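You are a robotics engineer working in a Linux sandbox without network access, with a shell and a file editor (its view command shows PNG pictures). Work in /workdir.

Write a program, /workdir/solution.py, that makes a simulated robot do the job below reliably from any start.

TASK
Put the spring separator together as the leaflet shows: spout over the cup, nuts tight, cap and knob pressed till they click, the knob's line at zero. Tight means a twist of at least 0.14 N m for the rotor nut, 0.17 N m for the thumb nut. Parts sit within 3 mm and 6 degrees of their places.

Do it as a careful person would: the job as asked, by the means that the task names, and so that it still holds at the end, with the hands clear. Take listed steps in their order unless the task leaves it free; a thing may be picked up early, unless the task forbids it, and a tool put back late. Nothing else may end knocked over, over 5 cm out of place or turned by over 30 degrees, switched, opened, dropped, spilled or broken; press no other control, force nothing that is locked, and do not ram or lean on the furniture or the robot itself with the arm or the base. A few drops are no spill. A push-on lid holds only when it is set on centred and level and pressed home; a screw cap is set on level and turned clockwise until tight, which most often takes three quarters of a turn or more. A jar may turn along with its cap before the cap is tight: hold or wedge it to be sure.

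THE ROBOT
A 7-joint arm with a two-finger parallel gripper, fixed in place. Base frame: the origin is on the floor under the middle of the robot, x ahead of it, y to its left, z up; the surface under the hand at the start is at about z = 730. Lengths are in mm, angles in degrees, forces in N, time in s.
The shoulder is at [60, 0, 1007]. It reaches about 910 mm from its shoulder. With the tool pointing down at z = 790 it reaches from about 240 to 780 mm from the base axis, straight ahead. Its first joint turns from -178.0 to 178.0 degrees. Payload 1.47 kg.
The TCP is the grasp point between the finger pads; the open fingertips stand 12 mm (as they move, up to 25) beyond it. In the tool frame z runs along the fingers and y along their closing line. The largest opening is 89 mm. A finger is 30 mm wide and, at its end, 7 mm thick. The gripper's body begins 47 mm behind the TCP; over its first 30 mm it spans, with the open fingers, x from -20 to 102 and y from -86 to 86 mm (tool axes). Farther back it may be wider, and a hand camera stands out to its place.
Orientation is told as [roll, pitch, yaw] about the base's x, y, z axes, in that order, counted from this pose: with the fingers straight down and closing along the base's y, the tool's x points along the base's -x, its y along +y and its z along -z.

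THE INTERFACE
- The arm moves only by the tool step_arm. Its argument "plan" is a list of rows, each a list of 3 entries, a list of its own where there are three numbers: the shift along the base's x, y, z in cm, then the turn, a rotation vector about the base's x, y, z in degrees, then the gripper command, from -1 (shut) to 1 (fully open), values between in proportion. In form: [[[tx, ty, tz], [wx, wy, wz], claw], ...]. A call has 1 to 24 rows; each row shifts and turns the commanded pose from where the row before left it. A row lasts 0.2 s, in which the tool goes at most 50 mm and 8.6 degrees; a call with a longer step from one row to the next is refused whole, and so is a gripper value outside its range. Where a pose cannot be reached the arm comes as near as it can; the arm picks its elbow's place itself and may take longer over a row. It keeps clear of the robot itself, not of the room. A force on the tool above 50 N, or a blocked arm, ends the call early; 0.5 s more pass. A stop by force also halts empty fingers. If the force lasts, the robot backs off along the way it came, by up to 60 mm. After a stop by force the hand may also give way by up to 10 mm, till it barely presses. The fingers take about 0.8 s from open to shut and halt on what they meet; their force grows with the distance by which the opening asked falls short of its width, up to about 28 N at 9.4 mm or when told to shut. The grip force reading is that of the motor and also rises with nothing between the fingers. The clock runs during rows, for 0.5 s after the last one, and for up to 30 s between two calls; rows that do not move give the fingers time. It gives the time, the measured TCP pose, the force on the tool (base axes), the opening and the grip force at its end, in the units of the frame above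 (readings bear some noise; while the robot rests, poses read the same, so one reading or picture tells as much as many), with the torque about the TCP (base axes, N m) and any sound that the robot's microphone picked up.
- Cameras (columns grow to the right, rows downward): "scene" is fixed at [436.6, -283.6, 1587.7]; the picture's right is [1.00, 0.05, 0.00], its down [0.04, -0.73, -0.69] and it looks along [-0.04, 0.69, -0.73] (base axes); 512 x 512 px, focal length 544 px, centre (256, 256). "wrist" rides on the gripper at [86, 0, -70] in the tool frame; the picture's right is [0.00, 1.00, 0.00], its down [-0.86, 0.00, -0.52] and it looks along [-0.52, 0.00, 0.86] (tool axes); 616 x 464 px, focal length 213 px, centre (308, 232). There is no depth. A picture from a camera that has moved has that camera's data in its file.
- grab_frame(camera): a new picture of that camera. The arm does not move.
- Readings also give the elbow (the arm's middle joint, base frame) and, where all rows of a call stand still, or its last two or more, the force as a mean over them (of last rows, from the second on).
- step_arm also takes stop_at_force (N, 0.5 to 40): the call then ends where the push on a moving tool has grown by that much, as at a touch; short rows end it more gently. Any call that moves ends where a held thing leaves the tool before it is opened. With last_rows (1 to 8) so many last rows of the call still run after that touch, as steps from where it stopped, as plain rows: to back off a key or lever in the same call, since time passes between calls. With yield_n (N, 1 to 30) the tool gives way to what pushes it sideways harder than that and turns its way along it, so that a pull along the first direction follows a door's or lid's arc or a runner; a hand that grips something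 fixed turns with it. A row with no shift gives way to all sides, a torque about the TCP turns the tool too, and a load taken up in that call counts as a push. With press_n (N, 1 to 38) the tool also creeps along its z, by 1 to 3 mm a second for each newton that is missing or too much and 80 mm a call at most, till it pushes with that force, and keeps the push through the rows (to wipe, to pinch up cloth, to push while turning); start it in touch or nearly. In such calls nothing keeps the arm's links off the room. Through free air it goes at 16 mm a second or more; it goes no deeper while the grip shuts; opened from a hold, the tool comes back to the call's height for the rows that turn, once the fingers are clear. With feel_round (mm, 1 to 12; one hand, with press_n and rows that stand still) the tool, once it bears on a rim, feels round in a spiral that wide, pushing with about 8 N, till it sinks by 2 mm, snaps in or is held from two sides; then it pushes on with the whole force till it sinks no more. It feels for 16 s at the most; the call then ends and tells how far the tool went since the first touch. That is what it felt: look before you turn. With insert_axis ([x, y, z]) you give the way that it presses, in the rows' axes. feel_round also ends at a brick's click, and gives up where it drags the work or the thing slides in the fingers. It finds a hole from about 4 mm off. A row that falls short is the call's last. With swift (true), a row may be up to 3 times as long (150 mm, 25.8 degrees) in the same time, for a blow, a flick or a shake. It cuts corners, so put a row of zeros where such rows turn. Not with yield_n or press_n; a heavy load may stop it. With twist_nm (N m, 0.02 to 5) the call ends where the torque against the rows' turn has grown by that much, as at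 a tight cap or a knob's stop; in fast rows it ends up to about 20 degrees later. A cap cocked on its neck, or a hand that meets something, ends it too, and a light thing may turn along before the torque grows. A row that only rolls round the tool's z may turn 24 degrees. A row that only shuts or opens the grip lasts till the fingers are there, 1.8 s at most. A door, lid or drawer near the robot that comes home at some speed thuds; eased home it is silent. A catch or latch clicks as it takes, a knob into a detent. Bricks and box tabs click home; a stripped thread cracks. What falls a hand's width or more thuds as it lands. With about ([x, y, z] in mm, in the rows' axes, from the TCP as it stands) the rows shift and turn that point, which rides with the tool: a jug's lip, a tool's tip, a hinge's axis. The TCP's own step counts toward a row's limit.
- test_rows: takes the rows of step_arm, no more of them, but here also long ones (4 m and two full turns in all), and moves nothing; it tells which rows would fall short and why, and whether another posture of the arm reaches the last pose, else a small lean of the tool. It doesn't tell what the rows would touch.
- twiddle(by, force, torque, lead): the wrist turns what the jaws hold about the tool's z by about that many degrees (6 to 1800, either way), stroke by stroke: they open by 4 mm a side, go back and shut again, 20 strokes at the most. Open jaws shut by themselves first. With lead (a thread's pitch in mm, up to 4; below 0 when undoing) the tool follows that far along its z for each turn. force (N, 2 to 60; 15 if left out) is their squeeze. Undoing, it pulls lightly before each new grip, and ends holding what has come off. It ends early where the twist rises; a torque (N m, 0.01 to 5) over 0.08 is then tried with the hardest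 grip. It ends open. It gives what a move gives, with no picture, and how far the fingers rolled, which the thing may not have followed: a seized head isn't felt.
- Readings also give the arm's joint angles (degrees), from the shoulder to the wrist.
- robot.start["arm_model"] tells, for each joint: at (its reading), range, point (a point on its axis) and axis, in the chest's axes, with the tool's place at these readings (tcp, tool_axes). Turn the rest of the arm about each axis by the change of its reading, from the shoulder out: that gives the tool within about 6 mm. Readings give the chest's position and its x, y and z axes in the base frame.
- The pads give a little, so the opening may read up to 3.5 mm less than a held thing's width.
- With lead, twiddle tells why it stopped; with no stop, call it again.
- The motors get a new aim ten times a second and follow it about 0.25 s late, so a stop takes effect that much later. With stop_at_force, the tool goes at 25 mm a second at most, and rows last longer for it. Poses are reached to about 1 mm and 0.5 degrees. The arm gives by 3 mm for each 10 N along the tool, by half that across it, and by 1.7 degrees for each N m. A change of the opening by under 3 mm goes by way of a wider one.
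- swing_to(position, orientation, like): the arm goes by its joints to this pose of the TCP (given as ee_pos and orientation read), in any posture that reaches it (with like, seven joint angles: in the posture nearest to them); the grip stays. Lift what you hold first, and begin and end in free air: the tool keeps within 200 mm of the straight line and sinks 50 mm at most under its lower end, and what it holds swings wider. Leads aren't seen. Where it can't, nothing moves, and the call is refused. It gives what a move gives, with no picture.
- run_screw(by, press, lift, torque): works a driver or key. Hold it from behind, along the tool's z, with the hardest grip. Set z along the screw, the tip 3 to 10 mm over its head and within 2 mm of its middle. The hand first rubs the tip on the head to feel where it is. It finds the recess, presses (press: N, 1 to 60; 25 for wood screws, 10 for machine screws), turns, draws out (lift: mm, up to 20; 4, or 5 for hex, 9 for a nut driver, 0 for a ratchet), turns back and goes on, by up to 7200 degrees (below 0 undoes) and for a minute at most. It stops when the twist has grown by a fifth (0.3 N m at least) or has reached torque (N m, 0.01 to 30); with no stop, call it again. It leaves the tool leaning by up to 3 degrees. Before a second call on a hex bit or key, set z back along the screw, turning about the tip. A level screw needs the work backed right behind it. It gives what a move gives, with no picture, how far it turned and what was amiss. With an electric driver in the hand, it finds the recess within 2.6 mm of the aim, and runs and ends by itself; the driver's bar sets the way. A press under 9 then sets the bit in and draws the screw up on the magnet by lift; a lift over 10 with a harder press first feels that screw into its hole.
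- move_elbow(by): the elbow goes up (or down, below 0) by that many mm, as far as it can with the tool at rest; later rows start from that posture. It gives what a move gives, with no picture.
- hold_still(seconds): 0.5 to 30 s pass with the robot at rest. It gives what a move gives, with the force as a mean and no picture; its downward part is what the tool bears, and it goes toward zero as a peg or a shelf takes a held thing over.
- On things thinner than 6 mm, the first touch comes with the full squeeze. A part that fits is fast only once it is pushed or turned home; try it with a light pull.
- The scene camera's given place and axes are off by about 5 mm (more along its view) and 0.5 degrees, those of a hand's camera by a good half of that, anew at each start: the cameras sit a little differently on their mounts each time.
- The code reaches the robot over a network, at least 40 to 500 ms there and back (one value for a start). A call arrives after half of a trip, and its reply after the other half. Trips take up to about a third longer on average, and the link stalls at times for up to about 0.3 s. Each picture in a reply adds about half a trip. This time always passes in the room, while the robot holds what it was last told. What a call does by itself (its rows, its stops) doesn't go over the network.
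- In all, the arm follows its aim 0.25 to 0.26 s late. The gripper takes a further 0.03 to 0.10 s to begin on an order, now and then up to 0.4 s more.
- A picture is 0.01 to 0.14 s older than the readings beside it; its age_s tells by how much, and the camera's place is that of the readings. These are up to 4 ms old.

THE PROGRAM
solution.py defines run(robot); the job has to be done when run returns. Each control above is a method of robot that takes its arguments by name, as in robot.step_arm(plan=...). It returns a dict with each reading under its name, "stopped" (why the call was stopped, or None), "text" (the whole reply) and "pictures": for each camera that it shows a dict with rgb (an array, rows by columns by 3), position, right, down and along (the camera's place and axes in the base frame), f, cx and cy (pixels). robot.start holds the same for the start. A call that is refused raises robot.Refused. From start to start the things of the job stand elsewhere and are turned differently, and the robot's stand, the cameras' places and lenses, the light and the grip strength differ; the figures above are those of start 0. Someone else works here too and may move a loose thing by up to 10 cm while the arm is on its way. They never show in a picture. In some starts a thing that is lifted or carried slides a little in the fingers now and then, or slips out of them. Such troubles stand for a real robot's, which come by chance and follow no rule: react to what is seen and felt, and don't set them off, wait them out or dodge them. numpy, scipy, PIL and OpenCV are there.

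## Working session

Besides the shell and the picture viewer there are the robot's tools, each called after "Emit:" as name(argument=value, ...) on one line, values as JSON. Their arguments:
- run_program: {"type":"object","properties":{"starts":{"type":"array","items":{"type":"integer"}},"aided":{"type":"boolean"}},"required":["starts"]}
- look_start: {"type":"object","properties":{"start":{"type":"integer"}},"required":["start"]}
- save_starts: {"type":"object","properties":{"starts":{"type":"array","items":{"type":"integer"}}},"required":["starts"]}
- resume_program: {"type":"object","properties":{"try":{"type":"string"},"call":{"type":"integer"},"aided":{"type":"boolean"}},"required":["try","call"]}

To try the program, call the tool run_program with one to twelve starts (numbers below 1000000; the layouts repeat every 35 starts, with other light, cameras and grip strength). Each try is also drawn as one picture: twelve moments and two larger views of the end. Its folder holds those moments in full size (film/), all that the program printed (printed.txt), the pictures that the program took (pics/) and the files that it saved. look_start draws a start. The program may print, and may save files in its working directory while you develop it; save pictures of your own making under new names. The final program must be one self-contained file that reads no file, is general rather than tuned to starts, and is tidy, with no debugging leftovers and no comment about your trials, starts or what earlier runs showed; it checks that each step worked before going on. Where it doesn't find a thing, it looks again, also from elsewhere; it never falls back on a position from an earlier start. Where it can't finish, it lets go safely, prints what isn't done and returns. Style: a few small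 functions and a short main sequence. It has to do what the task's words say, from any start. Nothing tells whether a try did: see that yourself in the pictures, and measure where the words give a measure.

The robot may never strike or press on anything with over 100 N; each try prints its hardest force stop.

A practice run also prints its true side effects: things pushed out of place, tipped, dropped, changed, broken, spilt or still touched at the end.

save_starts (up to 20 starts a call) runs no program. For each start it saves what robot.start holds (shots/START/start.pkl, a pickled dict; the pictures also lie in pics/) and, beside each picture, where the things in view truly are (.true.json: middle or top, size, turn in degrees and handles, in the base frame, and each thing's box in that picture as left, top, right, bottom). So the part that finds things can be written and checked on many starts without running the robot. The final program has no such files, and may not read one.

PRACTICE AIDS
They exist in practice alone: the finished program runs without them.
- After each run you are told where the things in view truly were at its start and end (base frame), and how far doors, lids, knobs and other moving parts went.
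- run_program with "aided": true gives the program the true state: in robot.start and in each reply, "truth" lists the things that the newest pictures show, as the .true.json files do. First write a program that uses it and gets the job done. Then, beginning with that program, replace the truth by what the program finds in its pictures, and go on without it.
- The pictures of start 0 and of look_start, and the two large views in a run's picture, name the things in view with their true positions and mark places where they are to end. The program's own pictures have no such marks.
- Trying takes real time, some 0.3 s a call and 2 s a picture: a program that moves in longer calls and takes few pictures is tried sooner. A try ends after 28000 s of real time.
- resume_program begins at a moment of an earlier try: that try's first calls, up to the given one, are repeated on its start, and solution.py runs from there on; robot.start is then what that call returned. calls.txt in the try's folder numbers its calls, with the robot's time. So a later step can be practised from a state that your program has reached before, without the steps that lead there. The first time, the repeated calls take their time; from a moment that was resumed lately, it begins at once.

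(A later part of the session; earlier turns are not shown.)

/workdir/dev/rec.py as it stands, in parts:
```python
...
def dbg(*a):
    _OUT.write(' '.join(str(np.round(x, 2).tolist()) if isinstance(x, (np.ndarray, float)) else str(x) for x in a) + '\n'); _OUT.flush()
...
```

```bash
cd /workdir; cat > dev/s.sh <<'E'
#!/bin/bash
# summary of a run: s.sh 012_start0 [from-regex] [to-regex]
grep -v "^   #\|^identify\|^base\|^gap\|^calib" /workdir/runs/$1/dbg.txt | awk -v a="${2:-.}" -v b="${3:-NEVER}" '$0~a{p=1} p&&$0~b{print;exit} p' | sed 's/, /,/g; s/   truth-belief/TB/; s/lowered/L/; s/CHECKPOINT/CP/' | awk '{ if ($1=="PLAN"||$1=="TROUBLE"||$1=="SEATED") printf "\n"; printf "%s | ", $0 } END {print ""}'
E
chmod +x dev/s.sh; dev/s.sh 012_start34
```

```text
CP 0 call 28 | 
PLAN knob 0.0 0.0 24.2 60.0 3.47 -31.71 | see knob [0.39,-0.23] 0.32 0.78 0.75 84 | see knob [-0.18,0.53] -0.49 0.71 0.75 84 | slide [0.06,-0.01] 0.76 51 | TB [0.12,0.28,0.06] yaw -0.2 tilt 0 0.1 | slide [0.04,0.0] 0.76 52 | TB [-0.15,0.47,0.17] yaw -0.2 tilt 0 0.1 | L -1.24 [0.1,-0.65] | 
SEATED knob [-0.22,0.21,0.77] -1.45 0.67 0.75 84 |    TRUTH-seat [-0.21,0.31,1.0] yaw -0.0 tilt 0 0.0 | CP 1 call 49 | 
PLAN cup 0.0 0.0 54 45.0 5.8 7.2 | see cup [0.05,0.03] 0.0 0.68 0.64 151 | see cup [-2.57,1.91] 0.0 0.02 0.64 154 | 
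TROUBLE the cup is not where it was | 
PLAN cup 0.0 0.0 54 30.0 -5.2 7.2 | see cup [-0.02,0.2] 0.0 0.66 0.64 151 | see cup [0.51,0.07] 0.0 0.64 0.64 154 | slide [-0.02,0.18] 0.71 117 | TB [-0.02,0.9,-0.5] yaw  tilt 0 0.1 | slide [0.08,0.04] 0.71 117 | TB [-0.06,0.84,-0.07] yaw  tilt 0 0.1 | L -0.12 [0.58,0.11] | 
SEATED cup [0.93,-0.06,0.72] -0.0 0.79 0.64 153 |    TRUTH-seat [-0.32,0.63,0.0] yaw  tilt 0 0.0 | CP 2 call 93 | 
PLAN spacer 0.0 0.0 27.2 75.0 7.35 38.39 | see spacer [0.12,0.54] 0.0 0.7 0.68 104 | see spacer [-0.07,0.32] 0.0 0.67 0.68 101 | slide [0.06,0.06] 0.56 74 | TB [0.42,0.39,-0.47] yaw  tilt 0 0.3 | slide [-0.17,0.43] 0.54 72 | TB [-0.3,0.86,0.16] yaw  tilt 0 0.1 | L -0.09 [0.68,0.16] | 
SEATED spacer [-0.13,0.16,0.18] 0.0 0.68 0.68 77 |    TRUTH-seat [-0.3,0.26,0.0] yaw  tilt 0 0.0 | CP 3 call 114 | 
PLAN rotor 0.0 0.0 25 60.0 -3.26 53.39 | see rotor [-0.04,-0.01] -0.0 0.75 0.71 370 | see rotor [0.27,0.48] -0.09 0.66 0.71 307 | slide [-0.07,0.17] 0.58 208 | TB [0.51,0.0,-0.2] yaw 0.1 tilt 0 0.2 | slide [0.04,0.01] 0.59 208 | TB [0.34,-0.15,-0.78] yaw 0.1 tilt 0 0.2 | L 0.0 [0.54,0.72] | 
SEATED rotor [0.6,-0.13,0.27] -0.17 0.72 0.71 321 |    TRUTH-seat [-0.3,0.26,0.0] yaw -0.0 tilt 0 0.0 | CP 4 call 134 | 
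PLAN rotor nut 0.0 0.0 23.8 90.0 7.28 23.39 | see rotor nut [-0.27,0.69] 0.0 0.64 0.63 85 | see rotor nut [0.18,0.4] 0.0 0.62 0.63 85 | slide [-0.08,0.15] 0.72 51 | TB [-0.13,0.31,-0.1] yaw  tilt 0 0.2 | slide [-0.06,-0.03] 0.72 51 | TB [-0.01,0.54,-0.69] yaw  tilt 0 0.1 | L 0.57 [0.77,-0.43] | range 30.0 -170.0 | twist 0.12 2294.96 | twist 0.1 2300.96 | twist 0.06 2307.06 | twist 0.16 2312.66 | twist 0.2 2318.06 | twist 0.22 2324.06 | twist 0.24 2329.96 | twist 0.21 2335.76 | twist 0.1 2341.96 | twist 0.08 2348.26 | twist 0.16 2354.36 | twist 0.24 2361.06 | twist 0.23 2366.76 | twist 0.22 2372.66 | twist 0.15 2378.66 | twist 0.06 2384.76 | twist 0.24 2396.26 | twist 0.26 2402.06 | 
SEATED rotor nut [-0.15,-0.14,-0.5] -0.0 0.62 0.63 84 |    TRUTH-seat [-0.3,0.26,0.0] yaw  tilt 0 0.0 | CP 5 call 284 | 
PLAN paddle 0.0 0.0 3.9 -0.0 32.68 -94.01 | see paddle [0.22,-0.51] -2.19 0.68 0.55 49 | see paddle [0.5,-0.01] 2.19 0.68 0.55 48 | slide [-0.04,-0.14] 0.61 15 | TB [-1.02,-0.02,0.68] yaw -0.1 tilt 0 0.3 | slide [-1.94,-0.07] 0.15 12 | refit [-1.12,-0.31,-1.71] [0.09,-0.84,-0.66] 0.2 12 | TB [-0.65,-0.28,-1.86] yaw -0.7 tilt 0 0.7 | L 1.25 [0.06,-1.14] | 
SEATED paddle [0.0,-0.07,0.0] 2.71 0.73 0.55 3 |    TRUTH-seat [0.51,0.25,0.0] yaw -1.0 tilt 0 0.0 | CP 6 call 304 | 
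PLAN paddle 0.0 0.0 3.9 -0.0 21.94 -6.32 | see paddle [0.35,-0.28] -0.06 0.65 0.54 51 | see paddle [0.2,0.3] -1.06 0.66 0.54 46 | slide [-0.25,-0.05] 0.69 15 | TB [-0.04,-0.01,0.04] yaw 0.0 tilt 1 1.2 | slide [-0.03,-0.18] 0.66 16 | TB [-0.86,0.41,0.33] yaw 0.0 tilt 0 0.1 | L -0.55 [0.07,0.2] | 
SEATED paddle [0.07,-0.71,-0.51] 0.53 0.64 0.54 44 |    TRUTH-seat [-0.3,-0.34,0.0] yaw -0.0 tilt 0 0.0 | CP 7 call 324 | 
PLAN paddle 0.0 0.0 3.9 -0.0 26.31 80.82 | see paddle [0.24,-0.24] 0.37 0.68 0.54 50 | see paddle [0.33,0.01] -0.1 0.73 0.54 44 | slide [1.18,0.35] 0.51 13 | refit [1.65,0.27,-0.53] [-0.08,1.9,0.44] 0.49 14 | TB [-1.26,0.08,-1.11] yaw 0.5 tilt 1 1.8 | slide [0.78,0.04] 0.32 16 | TB [-1.17,-0.19,-1.06] yaw -0.1 tilt 2 0.2 | L 8.73 [-0.71,0.48] | L 8.73 [-0.57,0.9] | L 9.13 [-1.78,0.54] | L -0.27 [1.76,-0.02] | 
SEATED paddle [-0.02,0.41,1.67] 0.09 0.66 0.54 4 |    TRUTH-seat [0.3,0.26,0.0] yaw -0.0 tilt 0 0.0 | CP 8 call 349 | 
PLAN paddle 0.0 0.0 3.9 -0.0 29.79 -6.92 | see paddle [0.3,-0.82] -1.92 0.66 0.49 51 | see paddle [0.22,0.4] 0.23 0.71 0.49 49 | slide [-0.01,0.1] 0.66 13 | TB [-0.57,0.79,-0.4] yaw -0.1 tilt 0 0.1 | slide [-0.51,0.17] 0.46 13 | TB [-0.3,0.27,-0.05] yaw -0.1 tilt 0 0.1 | L -0.23 [0.53,-0.73] | 
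SEATED paddle [0.16,0.1,0.83] -0.05 0.66 0.49 33 |    TRUTH-seat [-1.01,0.15,0.0] yaw -0.0 tilt 0 0.0 | CP 9 call 369 | 
PLAN liner 20.0 -49 4.3 105.0 21.31 35.25 | see liner [-0.45,0.02] 0.0 0.61 0.48 271 | see liner [0.34,0.58] 0.0 0.64 0.48 240 | refit [-1.02,-0.99,-0.4] [-0.17,-0.27,1.07] 0.66 214 | slide [0.09,-2.71] 0.42 206 | refit [-2.07,-1.71,1.73] [2.58,-1.54,-0.0] 0.71 212 | TB [0.79,-0.72,-2.76] yaw  tilt 3 2.8 | slide [-0.02,0.02] 0.65 212 | refit [0.07,-0.09,-0.09] [0.16,0.05,0.0] 0.65 211 | TB [-0.43,-0.29,-1.24] yaw  tilt 0 0.2 | L 0.4 [0.9,-0.43] | 
SEATED liner [0.12,-0.24,0.54] -0.0 0.66 0.48 219 |    TRUTH-seat [-0.3,0.26,0.0] yaw  tilt 0 0.0 | CP 10 call 390 | 
PLAN drum 0.0 -52.3 5.6 -135.0 14.51 131.37 | see drum [-0.32,-0.22] 0.27 0.54 0.46 431 | see drum [-0.45,-0.05] 0.12 0.5 0.46 400 | refit [-0.49,-0.37,-0.07] [0.04,-0.43,0.23] 0.54 354 | slide [0.54,-0.62] 0.44 353 | refit [-0.03,-0.27,0.18] [0.3,0.04,0.16] 0.46 354 | TB [0.17,-0.72,-0.42] yaw 0.4 tilt 1 0.4 | slide [0.02,-0.05] 0.45 354 | refit [0.06,0.16,0.17] [-0.05,0.08,-0.1] 0.45 354 | TB [-0.72,0.19,-0.49] yaw -0.2 tilt 0 0.2 | L 0.0 [0.47,0.16] | 
SEATED drum [0.09,-0.58,0.61] 0.21 0.55 0.46 357 |    TRUTH-seat [0.4,-0.16,0.0] yaw -0.0 tilt 0 0.0 | CP 11 call 410 | 
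PLAN lid 20.0 0.0 42.2 30.0 22.52 -66.49 | see lid [0.35,-0.0] -0.11 0.63 0.62 258 | see lid [0.54,0.01] -0.14 0.56 0.62 229 | slide [0.09,-0.11] 0.54 174 | TB [-0.88,0.61,-0.32] yaw -0.0 tilt 0 0.1 | slide [0.01,0.04] 0.53 174 | TB [-0.94,0.55,0.37] yaw -0.0 tilt 0 0.1 | L -0.36 [0.23,-0.53] | 
SEATED lid [0.58,0.63,-0.43] 0.34 0.62 0.62 209 |    TRUTH-seat [-0.3,0.26,0.0] yaw -0.0 tilt 0 0.0 | CP 12 call 431 | 
PLAN thumb nut 0.0 0.0 24.6 -15.0 -43.91 32.67 | see thumb nut [0.83,-0.08] 0.0 0.76 0.72 80 | see thumb nut [0.19,0.21] 0.0 0.74 0.72 80 | slide [-0.25,-0.01] 0.59 49 | TB [0.18,-0.0,0.71] yaw  tilt 0 0.2 | slide [-0.02,0.16] 0.6 49 | TB [0.49,0.15,-0.2] yaw  tilt 0 0.2 | L -0.51 [0.91,-0.39] | range 20.0 -180.0 | twist 0.09 2950.43 | twist 0.04 2956.03 | twist 0.01 2961.93 | twist 0.06 2967.43 | twist 0.05 3144.23 | twist 0.05 3150.33 | twist 0.02 3156.23 | twist 0.01 3162.33 | twist 0.03 3170.53 | twist 0.05 3176.13 | twist 0.05 3181.93 | twist 0.04 3187.93 | twist 0.04 3198.43 | twist 0.06 3204.33 | twist 0.01 3209.93 | twist 0.03 3215.93 | twist 0.02 3222.43 | twist 0.02 3228.43 | twist 0.03 3234.43 | twist 0.06 3240.33 | twist -0.01 3246.23 | twist 0.07 3254.53 | twist 0.06 3260.33 | twist 0.03 3266.13 | twist 0.02 3272.33 | twist 0.06 3279.13 | twist 0.07 3285.03 | twist 0.01 3290.93 | twist 0.01 3296.83 | twist 0.03 3319.83 | twist 0.04 3325.73 | twist 0.03 3331.53 | twist 0.08 3337.23 | twist 0.1 3343.13 | twist 0.06 3348.93 | twist 0.05 3355.33 | twist 0.05 3361.33 | twist 0.05 3367.23 | twist 0.07 3372.93 | twist 0.06 3378.93 | twist 0.13 3387.03 | twist 0.1 3392.83 | twist 0.12 3398.53 | twist 0.14 3404.33 | twist 0.12 3410.53 | twist 0.12 3416.43 | twist 0.18 3422.23 | twist 0.22 3427.93 | twist 0.24 3433.83 | twist 0.23 3439.53 | twist 0.19 3445.63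 | twist 0.14 3460.73 | twist 0.13 3466.43 | twist 0.13 3472.03 | twist 0.15 3477.83 | twist 0.16 3483.63 | twist 0.19 3489.53 | twist 0.21 3495.43 | twist 0.23 3501.53 | twist 0.25 3507.33 | twist 0.32 3513.43 | 
SEATED thumb nut [0.65,0.02,-0.7] 0.0 0.67 0.72 80 |    TRUTH-seat [-1.6,0.27,0.0] yaw  tilt 0 0.0 | CP 13 call 758 | 
PLAN thumb nut 4.0 0.0 24.6 90.0 49.79 14.24 | see thumb nut [0.19,0.65] 0.0 0.75 0.68 80 | see thumb nut [0.16,0.25] 0.0 0.63 0.68 80 | slide [0.2,0.01] 0.57 50 | TB [-0.21,0.41,0.12] yaw  tilt 0 0.1 | slide [0.01,-0.09] 0.57 50 | TB [0.32,0.33,0.49] yaw  tilt 0 0.1 | L 4.67 [0.48,-0.13] | L 4.47 [0.45,-0.36] | L 5.67 [-0.99,0.19] | L 1.97 [1.57,-0.52] | range 40.0 -160.0 | twist 0.04 1524.84 | twist 0.02 1530.74 | twist -0.01 1536.74 | twist 0.04 1542.44 | twist 0.02 2223.54 | twist 0.03 2229.34 | twist 0.0 2234.94 | twist 0.02 2241.14 | twist 0.01 2355.04 | twist 0.05 2360.84 | twist 0.03 2366.54 | twist 0.05 2372.54 | twist 0.04 2505.54 | twist 0.04 2511.24 | twist 0.05 2517.24 | twist 0.03 2522.94 | twist 0.03 2629.84 | twist 0.03 2635.44 | twist 0.06 2641.54 | twist 0.04 2647.44 | twist 0.03 2673.84 | twist 0.06 2679.54 | twist 0.02 2685.54 | twist 0.05 2691.54 | twist 0.04 2698.44 | twist 0.02 2704.24 | twist 0.03 2710.04 | twist 0.03 2715.74 | twist 0.03 2723.24 | twist 0.06 2729.14 | twist 0.03 2735.14 | twist 0.05 2741.04 | twist 0.04 2747.64 | twist 0.04 2753.54 | twist 0.06 2759.24 | twist 0.06 2765.34 | twist 0.05 2772.84 | twist 0.02 2778.64 | twist 0.02 2784.74 | twist 0.02 2790.74 | twist 0.05 2799.34 | twist 0.05 2805.24 | twist 0.07 2811.14 | twist 0.03 2817.14 | twist 0.06 2824.64 | twist 0.04 2830.54 | twist 0.05 2836.44 | twist 0.03 2842.24 | twist 0.02 2851.04 | twist -0.0 2856.84 | twist 0.04 2862.74 | twist 0.05 2868.64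 | twist 0.02 2881.14 | twist 0.02 2887.04 | twist 0.02 2893.04 | twist 0.03 2899.14 | twist 0.04 3123.74 | twist 0.02 3129.54 | twist 0.05 3135.24 | twist 0.05 3141.04 | twist 0.06 3177.34 | twist 0.04 3183.14 | twist 0.04 3188.84 | twist 0.05 3194.94 | twist 0.05 3202.44 | twist 0.06 3208.34 | twist 0.07 3214.24 | twist 0.04 3220.14 | twist 0.05 3264.24 | twist 0.05 3270.24 | twist 0.1 3276.14 | twist 0.09 3282.04 | twist 0.06 3288.04 | twist 0.1 3295.54 | twist 0.08 3301.14 | twist 0.08 3306.94 | twist 0.09 3312.64 | twist 0.1 3318.54 | twist 0.11 3324.34 | twist 0.11 3330.34 | twist 0.1 3336.34 | twist 0.12 3342.24 | twist 0.11 3348.34 | twist 0.13 3354.24 | twist 0.08 3362.24 | twist 0.09 3368.14 | twist 0.1 3374.34 | twist 0.08 3380.04 | twist 0.08 3386.04 | twist 0.08 3391.84 | twist 0.1 3397.94 | twist 0.09 3404.04 | twist 0.09 3409.84 | twist 0.08 3415.84 | twist 0.11 3421.64 | twist 0.09 3429.04 | twist 0.11 3434.84 | twist 0.09 3440.64 | twist 0.1 3446.34 | twist 0.07 3452.24 | twist 0.1 3458.14 | twist 0.07 3464.34 | twist 0.09 3470.14 | twist 0.13 3475.84 | twist 0.1 3481.84 | twist 0.08 3487.64 | twist 0.01 3496.34 | twist 0.11 3501.94 | twist 0.1 3507.64 | twist 0.14 3513.34 | twist 0.16 3519.04 | twist 0.13 3524.74 | twist 0.06 3530.74 | twist 0.19 3536.84 | twist 0.16 3542.64 | twist 0.18 3548.44 | twist 0.18 3554.24 | twist 0.18 3560.64 | twist 0.28 3565.94 | 
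SEATED thumb nut [0.21,0.32,-1.24] -0.0 0.68 0.68 79 |    TRUTH-seat [-0.56,0.39,0.0] yaw  tilt 0 0.0 | CP 14 call 1297 | 
PLAN hopper 0.0 0.0 56 15.0 -7.43 -6.77 | see hopper [0.09,0.21] 0.0 0.68 0.68 126 | see hopper [0.56,0.1] 0.0 0.61 0.68 150 | slide [-0.03,0.15] 0.68 134 | TB [-0.01,0.93,-0.05] yaw  tilt 0 0.2 | slide [-0.0,-0.02] 0.69 134 | TB [-0.08,1.02,-0.15] yaw  tilt 0 0.2 | L -0.17 [-0.03,0.61] | 
SEATED hopper [-0.19,-0.86,-0.25] -0.0 0.68 0.68 148 |    TRUTH-seat [0.27,-0.43,-0.3] yaw  tilt 0 0.0 | CP 15 call 1317 | 
PLAN cap 0.0 0.0 15 30.0 2.55 -6.77 | see cap [0.37,0.07] 0.0 0.67 0.62 99 | see cap [-0.07,0.17] 0.0 0.51 0.62 83 | slide [1.72,0.24] 0.52 53 | refit [0.95,0.29,0.39] [-0.11,-2.06,0.0] 0.64 54 | TB [-0.44,0.37,-0.13] yaw  tilt 0 2.1 | slide [0.02,-0.03] 0.62 54 | TB [-0.83,1.06,-0.92] yaw  tilt 2 0.4 | L -0.92 [-0.39,0.19] | 
SEATED cap [0.81,-0.54,-0.33] 0.0 0.46 0.62 87 |    TRUTH-seat [0.27,-0.43,-0.3] yaw  tilt 0 0.0 | CP 16 call 1340 | real 4334.43 cpu 66.91 | 
```

View /workdir/runs/012_start34/film.png

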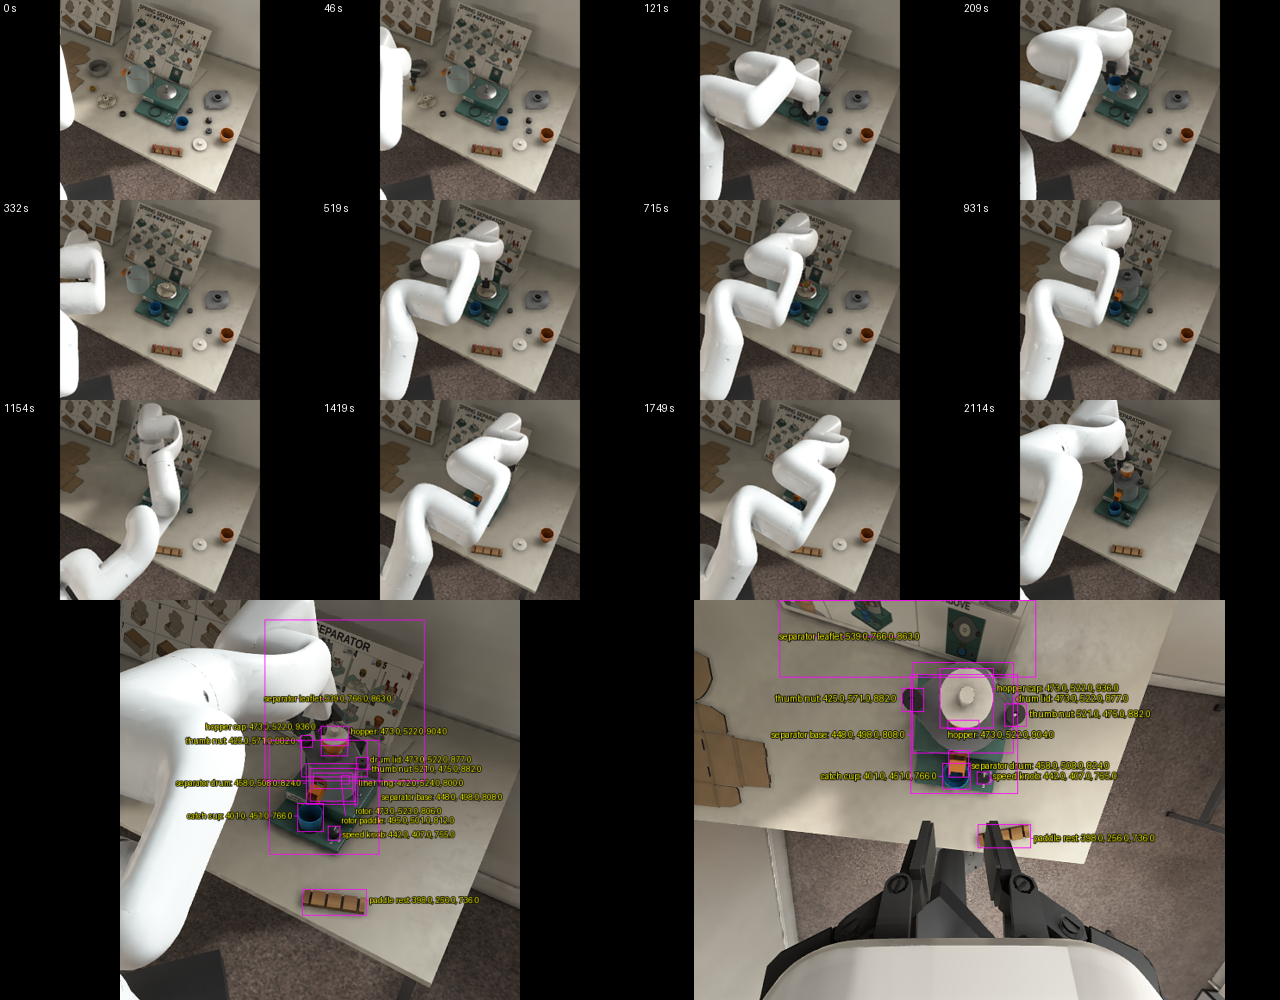

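```bash
cd /workdir; ls; ls runs; wc -l src/*.py
```

```text
dev
pics
runs
shots
solution.py
src
src_old
start0
v
003_start1
004_start0
005_start0
006_start0
007_start11
007_start12
007_start16
007_start19
007_start2
007_start21
007_start25
007_start26
007_start30
007_start31
007_start34
007_start5
008_start0
009_start0
010_start0
010_start11
010_start2
010_start34
011_start11
011_start34
012_start0
012_start11
012_start2
012_start34
  188 src/a_geometry.py
  105 src/b_kit.py
  148 src/c_vision.py
  130 src/d_finding.py
  123 src/e_arm.py
   73 src/f_plan.py
  114 src/g_bench.py
  204 src/h_handling.py
  104 src/i_job.py
 1189 total
```

```bash
cd /workdir; cat src/a_geometry.py src/b_kit.py
```

```text
"""Puts the spring separator together in the order of its leaflet.

Every thing is known as a small solid model whose edges are fitted to the hand camera's pictures.
Lengths are in mm and angles in degrees. Poses are 4 x 4 matrices in the robot's base frame.
"""
import re
from dataclasses import dataclass
from itertools import product

import cv2
import numpy as np
from numpy.linalg import inv, norm
from scipy.spatial.transform import Rotation


class Trouble(Exception):
    """A step did not work out."""


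# ---------------------------------------------------------------- poses

X, Y, UP = np.eye(3)
TOOL_DOWN = np.diag([-1.0, 1.0, -1.0])


def turn(axis, angle):
    return Rotation.from_rotvec(np.asarray(axis, float) * angle, degrees=True).as_matrix()


def pose(place=(0, 0, 0), axes=np.eye(3)):
    T = np.eye(4)
    T[:3, :3], T[:3, 3] = axes, place
    return T


def upright(x, y, z, yaw=0.0):
    return pose((x, y, z), turn(UP, yaw))


def nudge(six):
    return pose(six[:3], turn(six[3:6], 1))


def raised(T, dz):
    return pose(UP * dz) @ T


def tool_pose(place, heading, pitch=0.0):
    """Fingers down, the camera's side toward heading; pitch swings the fingers that way too."""
    return pose(place, turn(UP, heading + 180) @ TOOL_DOWN @ turn(Y, pitch))


def carry_points(T, points):
    return np.asarray(points, float) @ T[:3, :3].T + T[:3, 3]


def unit(angle):
    a = np.radians(angle)
    return np.stack([np.cos(a), np.sin(a), 0 * a], -1)


def wrap(angle, period=360):
    return (angle + period / 2) % period - period / 2


def yaw_of(T):
    return np.degrees(np.arctan2(T[1, 0], T[0, 0]))


def tilt_of(T):
    return np.degrees(np.arccos(min(1.0, abs(T[2, 2]))))


def apart(A, B):
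    return norm(A[:2, 3] - B[:2, 3])


def rotation_between(A, B):
    return Rotation.from_matrix(B[:3, :3] @ A[:3, :3].T).as_rotvec(degrees=True)


# ---------------------------------------------------------------- solids
# A solid tells which points are inside it. It lists the edges that a camera sees, and the lines that
# cover its skin, as rows of point and tangent.

def line(a, b):
    a, b = np.array(a, float), np.array(b, float)
    count = int(2 + 1.1 * norm(b - a) ** 0.62)
    along = (np.arange(count) + 0.8) / (count + 0.6)
    return np.c_[a + along[:, None] * (b - a), np.tile((b - a) / norm(b - a), (count, 1))]


def arc(centre, radius, start=0.0, span=360.0):
    count = max(2, int((14 + 1.6 * radius) * span / 360))
    out = unit(start + span * (np.arange(count) + 0.5) / count)
    return np.c_[centre + radius * out, np.cross(UP, out)]


class Round:
    """An upright tube or cone; rims names the circles that show (b: bottom, t: top)."""

    def __init__(self, z, radius, bore=0.0, at=(0, 0), rims="bt"):
        self.z, self.at, self.rims = z, np.array([*at, 0.0]), rims
        self.radius, self.bore = np.resize(radius, 2), np.resize(bore, 2)

    def inside(self, P):
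        r, z = np.hypot(P[..., 0] - self.at[0], P[..., 1] - self.at[1]), P[..., 2]
        return ((z > self.z[0]) & (z < self.z[1]) & (r < np.interp(z, self.z, self.radius) - 0.15)
                & (r >= np.interp(z, self.z, self.bore) * 1.005))

    def edges(self, eye):
        found = [arc(self.at + UP * self.z[k], r) for k in (0, 1) if "bt"[k] in self.rims
                 for r in (self.radius[k], self.bore[k]) if r]
        e, height = eye - self.at, self.z[1] - self.z[0]
        graze = (self.radius[0] + np.diff(self.radius)[0] * (e[2] - self.z[0]) / height) / (norm(e[:2]) + 1e-6)
        if abs(graze) < 1 and height > 4.5:
            for side in (-1, 1):
                out = unit(np.degrees(np.arctan2(e[1], e[0]) + side * np.arccos(graze)))
                found.append(line(*(self.at + out * r + UP * z for r, z in zip(self.radius, self.z))))
        return found

    def skin(self):
        levels = np.linspace(*self.z, 2 + int(np.ptp(self.z) / 8))
        return [arc(self.at + UP * z, np.interp(z, self.z, self.radius)) for z in levels]


class Block:
    """A box; rims names the edges that show (b: bottom, t: top, v: upright)."""

    def __init__(self, x, y, z, axes=np.eye(3), rims="btv", solid=True):
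        self.low, self.high = np.array([x, y, z], float).T
        self.axes, self.solid = axes, solid
        corners = [(x[0], y[0]), (x[1], y[0]), (x[1], y[1]), (x[0], y[1])]
        self.frame = [(kind, line(axes @ a, axes @ b)) for p, q in zip(corners, corners[1:] + corners[:1])
                      for kind, a, b in (("b", (*p, z[0]), (*q, z[0])), ("t", (*p, z[1]), (*q, z[1])),
                                         ("v", (*p, z[0]), (*p, z[1])))]
        self.lines = [edge for kind, edge in self.frame if kind in rims]

    def inside(self, P):
        Q = P @ self.axes
        return ((Q > self.low + 0.1) & (Q < self.high - 0.1)).all(-1) & self.solid

    def edges(self, eye):
        return self.lines

    def skin(self):
        return [edge for _, edge in self.frame]


class Lozenge:
    """A plate stretched over a big circle and two small ones at either side of it."""

    def __init__(self, z, radius, ear, span):
        self.z, self.radius, self.tip = z, radius, span + ear
        angle = np.degrees(np.arccos((radius - ear) / span))
        self.normal, top = unit(angle), UP * z[1]
        self.lines = []
        for half in (0, 180):
            ear_at = top + span * unit(half)
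            self.lines += [arc(top, radius, half + angle, 180 - 2 * angle), arc(ear_at, ear, half - angle, 2 * angle)]
            self.lines += [line(top + radius * n, ear_at + ear * n) for n in unit(half + np.array([-angle, angle]))]

    def inside(self, P):
        Q = abs(P)
        return ((P[..., 2] > self.z[0]) & (P[..., 2] < self.z[1]) & (Q @ self.normal < self.radius - 0.3)
                & (Q[..., 0] < self.tip - 1) & (Q[..., 1] < self.radius - 1))

    def edges(self, eye):
        return self.lines

    def skin(self):
        return self.lines


def edges_of(shape, eye):
    return np.vstack([edge for solid in shape for edge in solid.edges(eye)])


def skin_of(shape):
    return np.vstack([edge for solid in shape for edge in solid.skin()])[:, :3]


def hidden_by(shape, points, eye, steps=np.geomspace(0.6, 190, 48)):
    length = norm(eye - points, axis=1)[:, None]
    rays = points[:, None] + ((eye - points) / length)[:, None] * np.minimum(steps, length)[..., None]
    return np.any([solid.inside(rays).any(1) for solid in shape], 0)


# ---------------------------------------------------------------- the kit
# The base's frame lies on the table under the spindle: x along the tie rods, -y toward the cup.
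# A part's frame lies in the middle of its underside. A tint is log(R/G), log(B/G) and log(G),
# counted from the table's own.

TABLE_Z = 730.0
PITCH = 1.0
RODS = (-68.0, 68.0)
QUARTERS = (0, 90, 180, 270)
BASE = [Block((-87, 87), (-65.3, 65), (0, 48.2), rims="tv"), Block((-87, 87), (-137.1, -60), (0, 14.5), rims="t"),
        Round((48, 51.9), 47.25, rims="t"), *(Round((54, 156), 2.85, at=(x, 0), rims="") for x in RODS),
        Round((52, 61.5), 7.6, rims=""), Block((-5, 5), (-5, 5), (62, 86), rims="v"), Round((86, 99), 2.9, rims="")]
PADDLE_REST = [Block((-15.6, 15.6), (-61.8, 61.8), (0, 11.6), rims="t")]
LEAFLET = np.array([(x, 0.35 * z, z) for x in range(-220, 221, 10) for z in range(0, 271, 10)])


@dataclass(frozen=True)
class Grip:
    """A way to hold a part.

    width: what lies between the pads; spare: how much wider they open; low: the least height of the
    fingertips on the part; side: how far a pinched wall is from the part's axis.
    """
    width: float
    spare: float
    low: float
    side: float = 0.0
    headings: tuple = tuple(range(0, 360, 15))


@dataclass(frozen=True)
class Looks:
    """From above a part has this tint within radius at this height; mark: points of a tint that tells its turn."""
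    tint: tuple
    radius: float
    height: float
    mark: tuple = ()
    mark_tint: tuple = ()


@dataclass(frozen=True, eq=False)
class Kind:
    """A kind of part.

    sink: how far above its seat it first meets the machine; play: how far above its seat it is past every rim;
    ways: in how many turns it is alike;
    thread, snap: how much of the way home is screwed or pressed; stand: its height on the table.
    """
    name: str
    shape: list
    looks: Looks
    grips: list
    seats: list
    sink: float
    play: float
    ways: int = 24
    thread: float = 0.0
    snap: float = 0.0
    stand: float = 0.0


def wall_grips(width, low, radius):
    return [Grip(width, 16, low, side) for side in (-radius, radius)]


BLACK = (-0.02, 0.05, -0.9)
KNOB = Kind("knob", [Round((0, 15.8), 12.1), Block((-1.2, 1.2), (1, 11), (15.8, 17), rims="t")],
            Looks(BLACK, 10, 16, tuple((0, y, 17) for y in range(5, 11)), (0, 0, 1)),
            [Grip(24.2, 12, 6)], [upright(60, -104, 16)], 10, 3.5, ways=1, snap=2)
CUP = Kind("cup", [Round((0, 40), (23, 27.3), (0, 24.8))], Looks((-1.14, 0.56, -1.08), 22, 40),
           [Grip(54, 12, 24)], [upright(0, -102.2, 16)], 6, 2)
SPACER = Kind("spacer", [Round((0, 10), 13.6, 8.3)], Looks(BLACK, 11, 10),
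              [Grip(27.2, 12, 1.5)], [upright(0, 0, 53)], 47, 4.5)
ROTOR = Kind("rotor", [
    Round((0, 4.5), 44.05, rims="t"), Round((4.5, 26), 12.5, rims="t"),
    Block((-4.9, 4.9), (-4.9, 4.9), (25, 26), rims="t", solid=False),
    *(Block((18.3, 42.6), (-5, 5), (4.5, 13.6), turn(UP, a), "t") for a in QUARTERS),
    *(Block((21.3, 39.6), (-2.1, 2.1), (5, 13.6), turn(UP, a), "t", False) for a in QUARTERS)],
    Looks((0.02, -0.06, -0.15), 25, 13.6), [Grip(25, 12, 15)], [upright(0, 0, 63)], 37, 7, ways=4)
ROTOR_NUT = Kind("rotor nut", [Round((5.2, 22), 11.9), Round((21, 22), 3.4, rims="t"), Round((0, 5.2), 7.5, rims="")],
                 Looks((0.23, -0.88, -0.35), 10, 22), [Grip(23.8, 12, 8)], [upright(0, 0, 89)], 11, 2.7, thread=6)
PADDLE = Kind("paddle", [Block((-8.6, 8.6), (-1.95, 1.95), (0, 27.8))], Looks((0.9, -0.09, -0.8), 3, 22),
              [Grip(3.9, 9, 15, headings=(0, 180)), Grip(17.6, 4, 22.5, headings=(90, 270))],
              [upright(*(30.3 * unit(a))[:2], 68, a) for a in QUARTERS], 9, 4.5, ways=2, stand=5)
LINER = Kind("liner", [Round((0, 40), 50.25, 48.1)], Looks((0, 0, -0.7), 40, 40),
             wall_grips(4.3, 27, 49), [upright(0, 0, 50)], 62, 2)
DRUM = Kind("drum", [Round((0, 88), 54.6, 51.6), Block((-13.3, 13.3), (-70.6, -41), (60.7, 86.4), turn(X, 22)),
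                     Block((-13.5, 13.5), (-63.2, -53), (36, 70), rims="tv")],
            Looks((-0.06, 0.01, -0.06), 50, 88,
                  tuple((x, y, z) for x in range(-12, 13, 6) for y, z in ((-60, 62), (-70, 56), (-80, 52))), (1, -1, 0)),
            wall_grips(5.6, 64, 52.3), [upright(0, 0, 50)], 62, 5, ways=1)
LID = Kind("lid", [Lozenge((6, 10.5), 56.7, 10.5, 68), Round((10.5, 29), 21.1, 14.75, rims="t"),
                   *(Round((10, 10.9), 3.2, at=(x, 0), rims="t") for x in RODS)],
           Looks((-0.04, 0.08, -0.6), 30, 10), [Grip(42.2, 12, 13)], [upright(0, 0, 133)], 20, 2.5, ways=2)
THUMB_NUT = Kind("thumb nut", [Round((5.6, 16), 12.3), Round((15, 16), 3, rims="t"), Round((0, 5.6), 8, rims="")],
                 Looks(BLACK, 10, 16), [Grip(24.6, 12, 4)], [upright(x, 0, 144) for x in RODS], 13, 3, thread=6)
HOPPER = Kind("hopper", [Round((38.5, 52), 28, 25.1, rims="t"), Round((18, 38.5), (17, 28), rims=""),
                         Round((13.8, 16.8), 19.2), Round((0, 13.8), 13.7, rims="")],
              Looks((0.64, -0.9, -1.05), 22, 52), [Grip(56, 12, 37)], [upright(0, 0, 148.3)], 14, 6)
CAP = Kind("cap", [Round((6, 8.95), 28.6, rims="t"), Round((8.95, 24), 7.5, rims="t")], Looks((0, 0.03, 0.3), 24, 8.95),
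           [Grip(15, 12, 10.5)], [upright(0, 0, 194.3)], 7, 2, snap=2)
LEAFLET_ORDER = (KNOB, CUP, SPACER, ROTOR, ROTOR_NUT, PADDLE, LINER, DRUM, LID, THUMB_NUT, HOPPER, CAP)
PLAINEST_FIRST = (CUP, HOPPER, ROTOR_NUT, PADDLE, LID, CAP, ROTOR, LINER, DRUM, KNOB, SPACER, THUMB_NUT)
```

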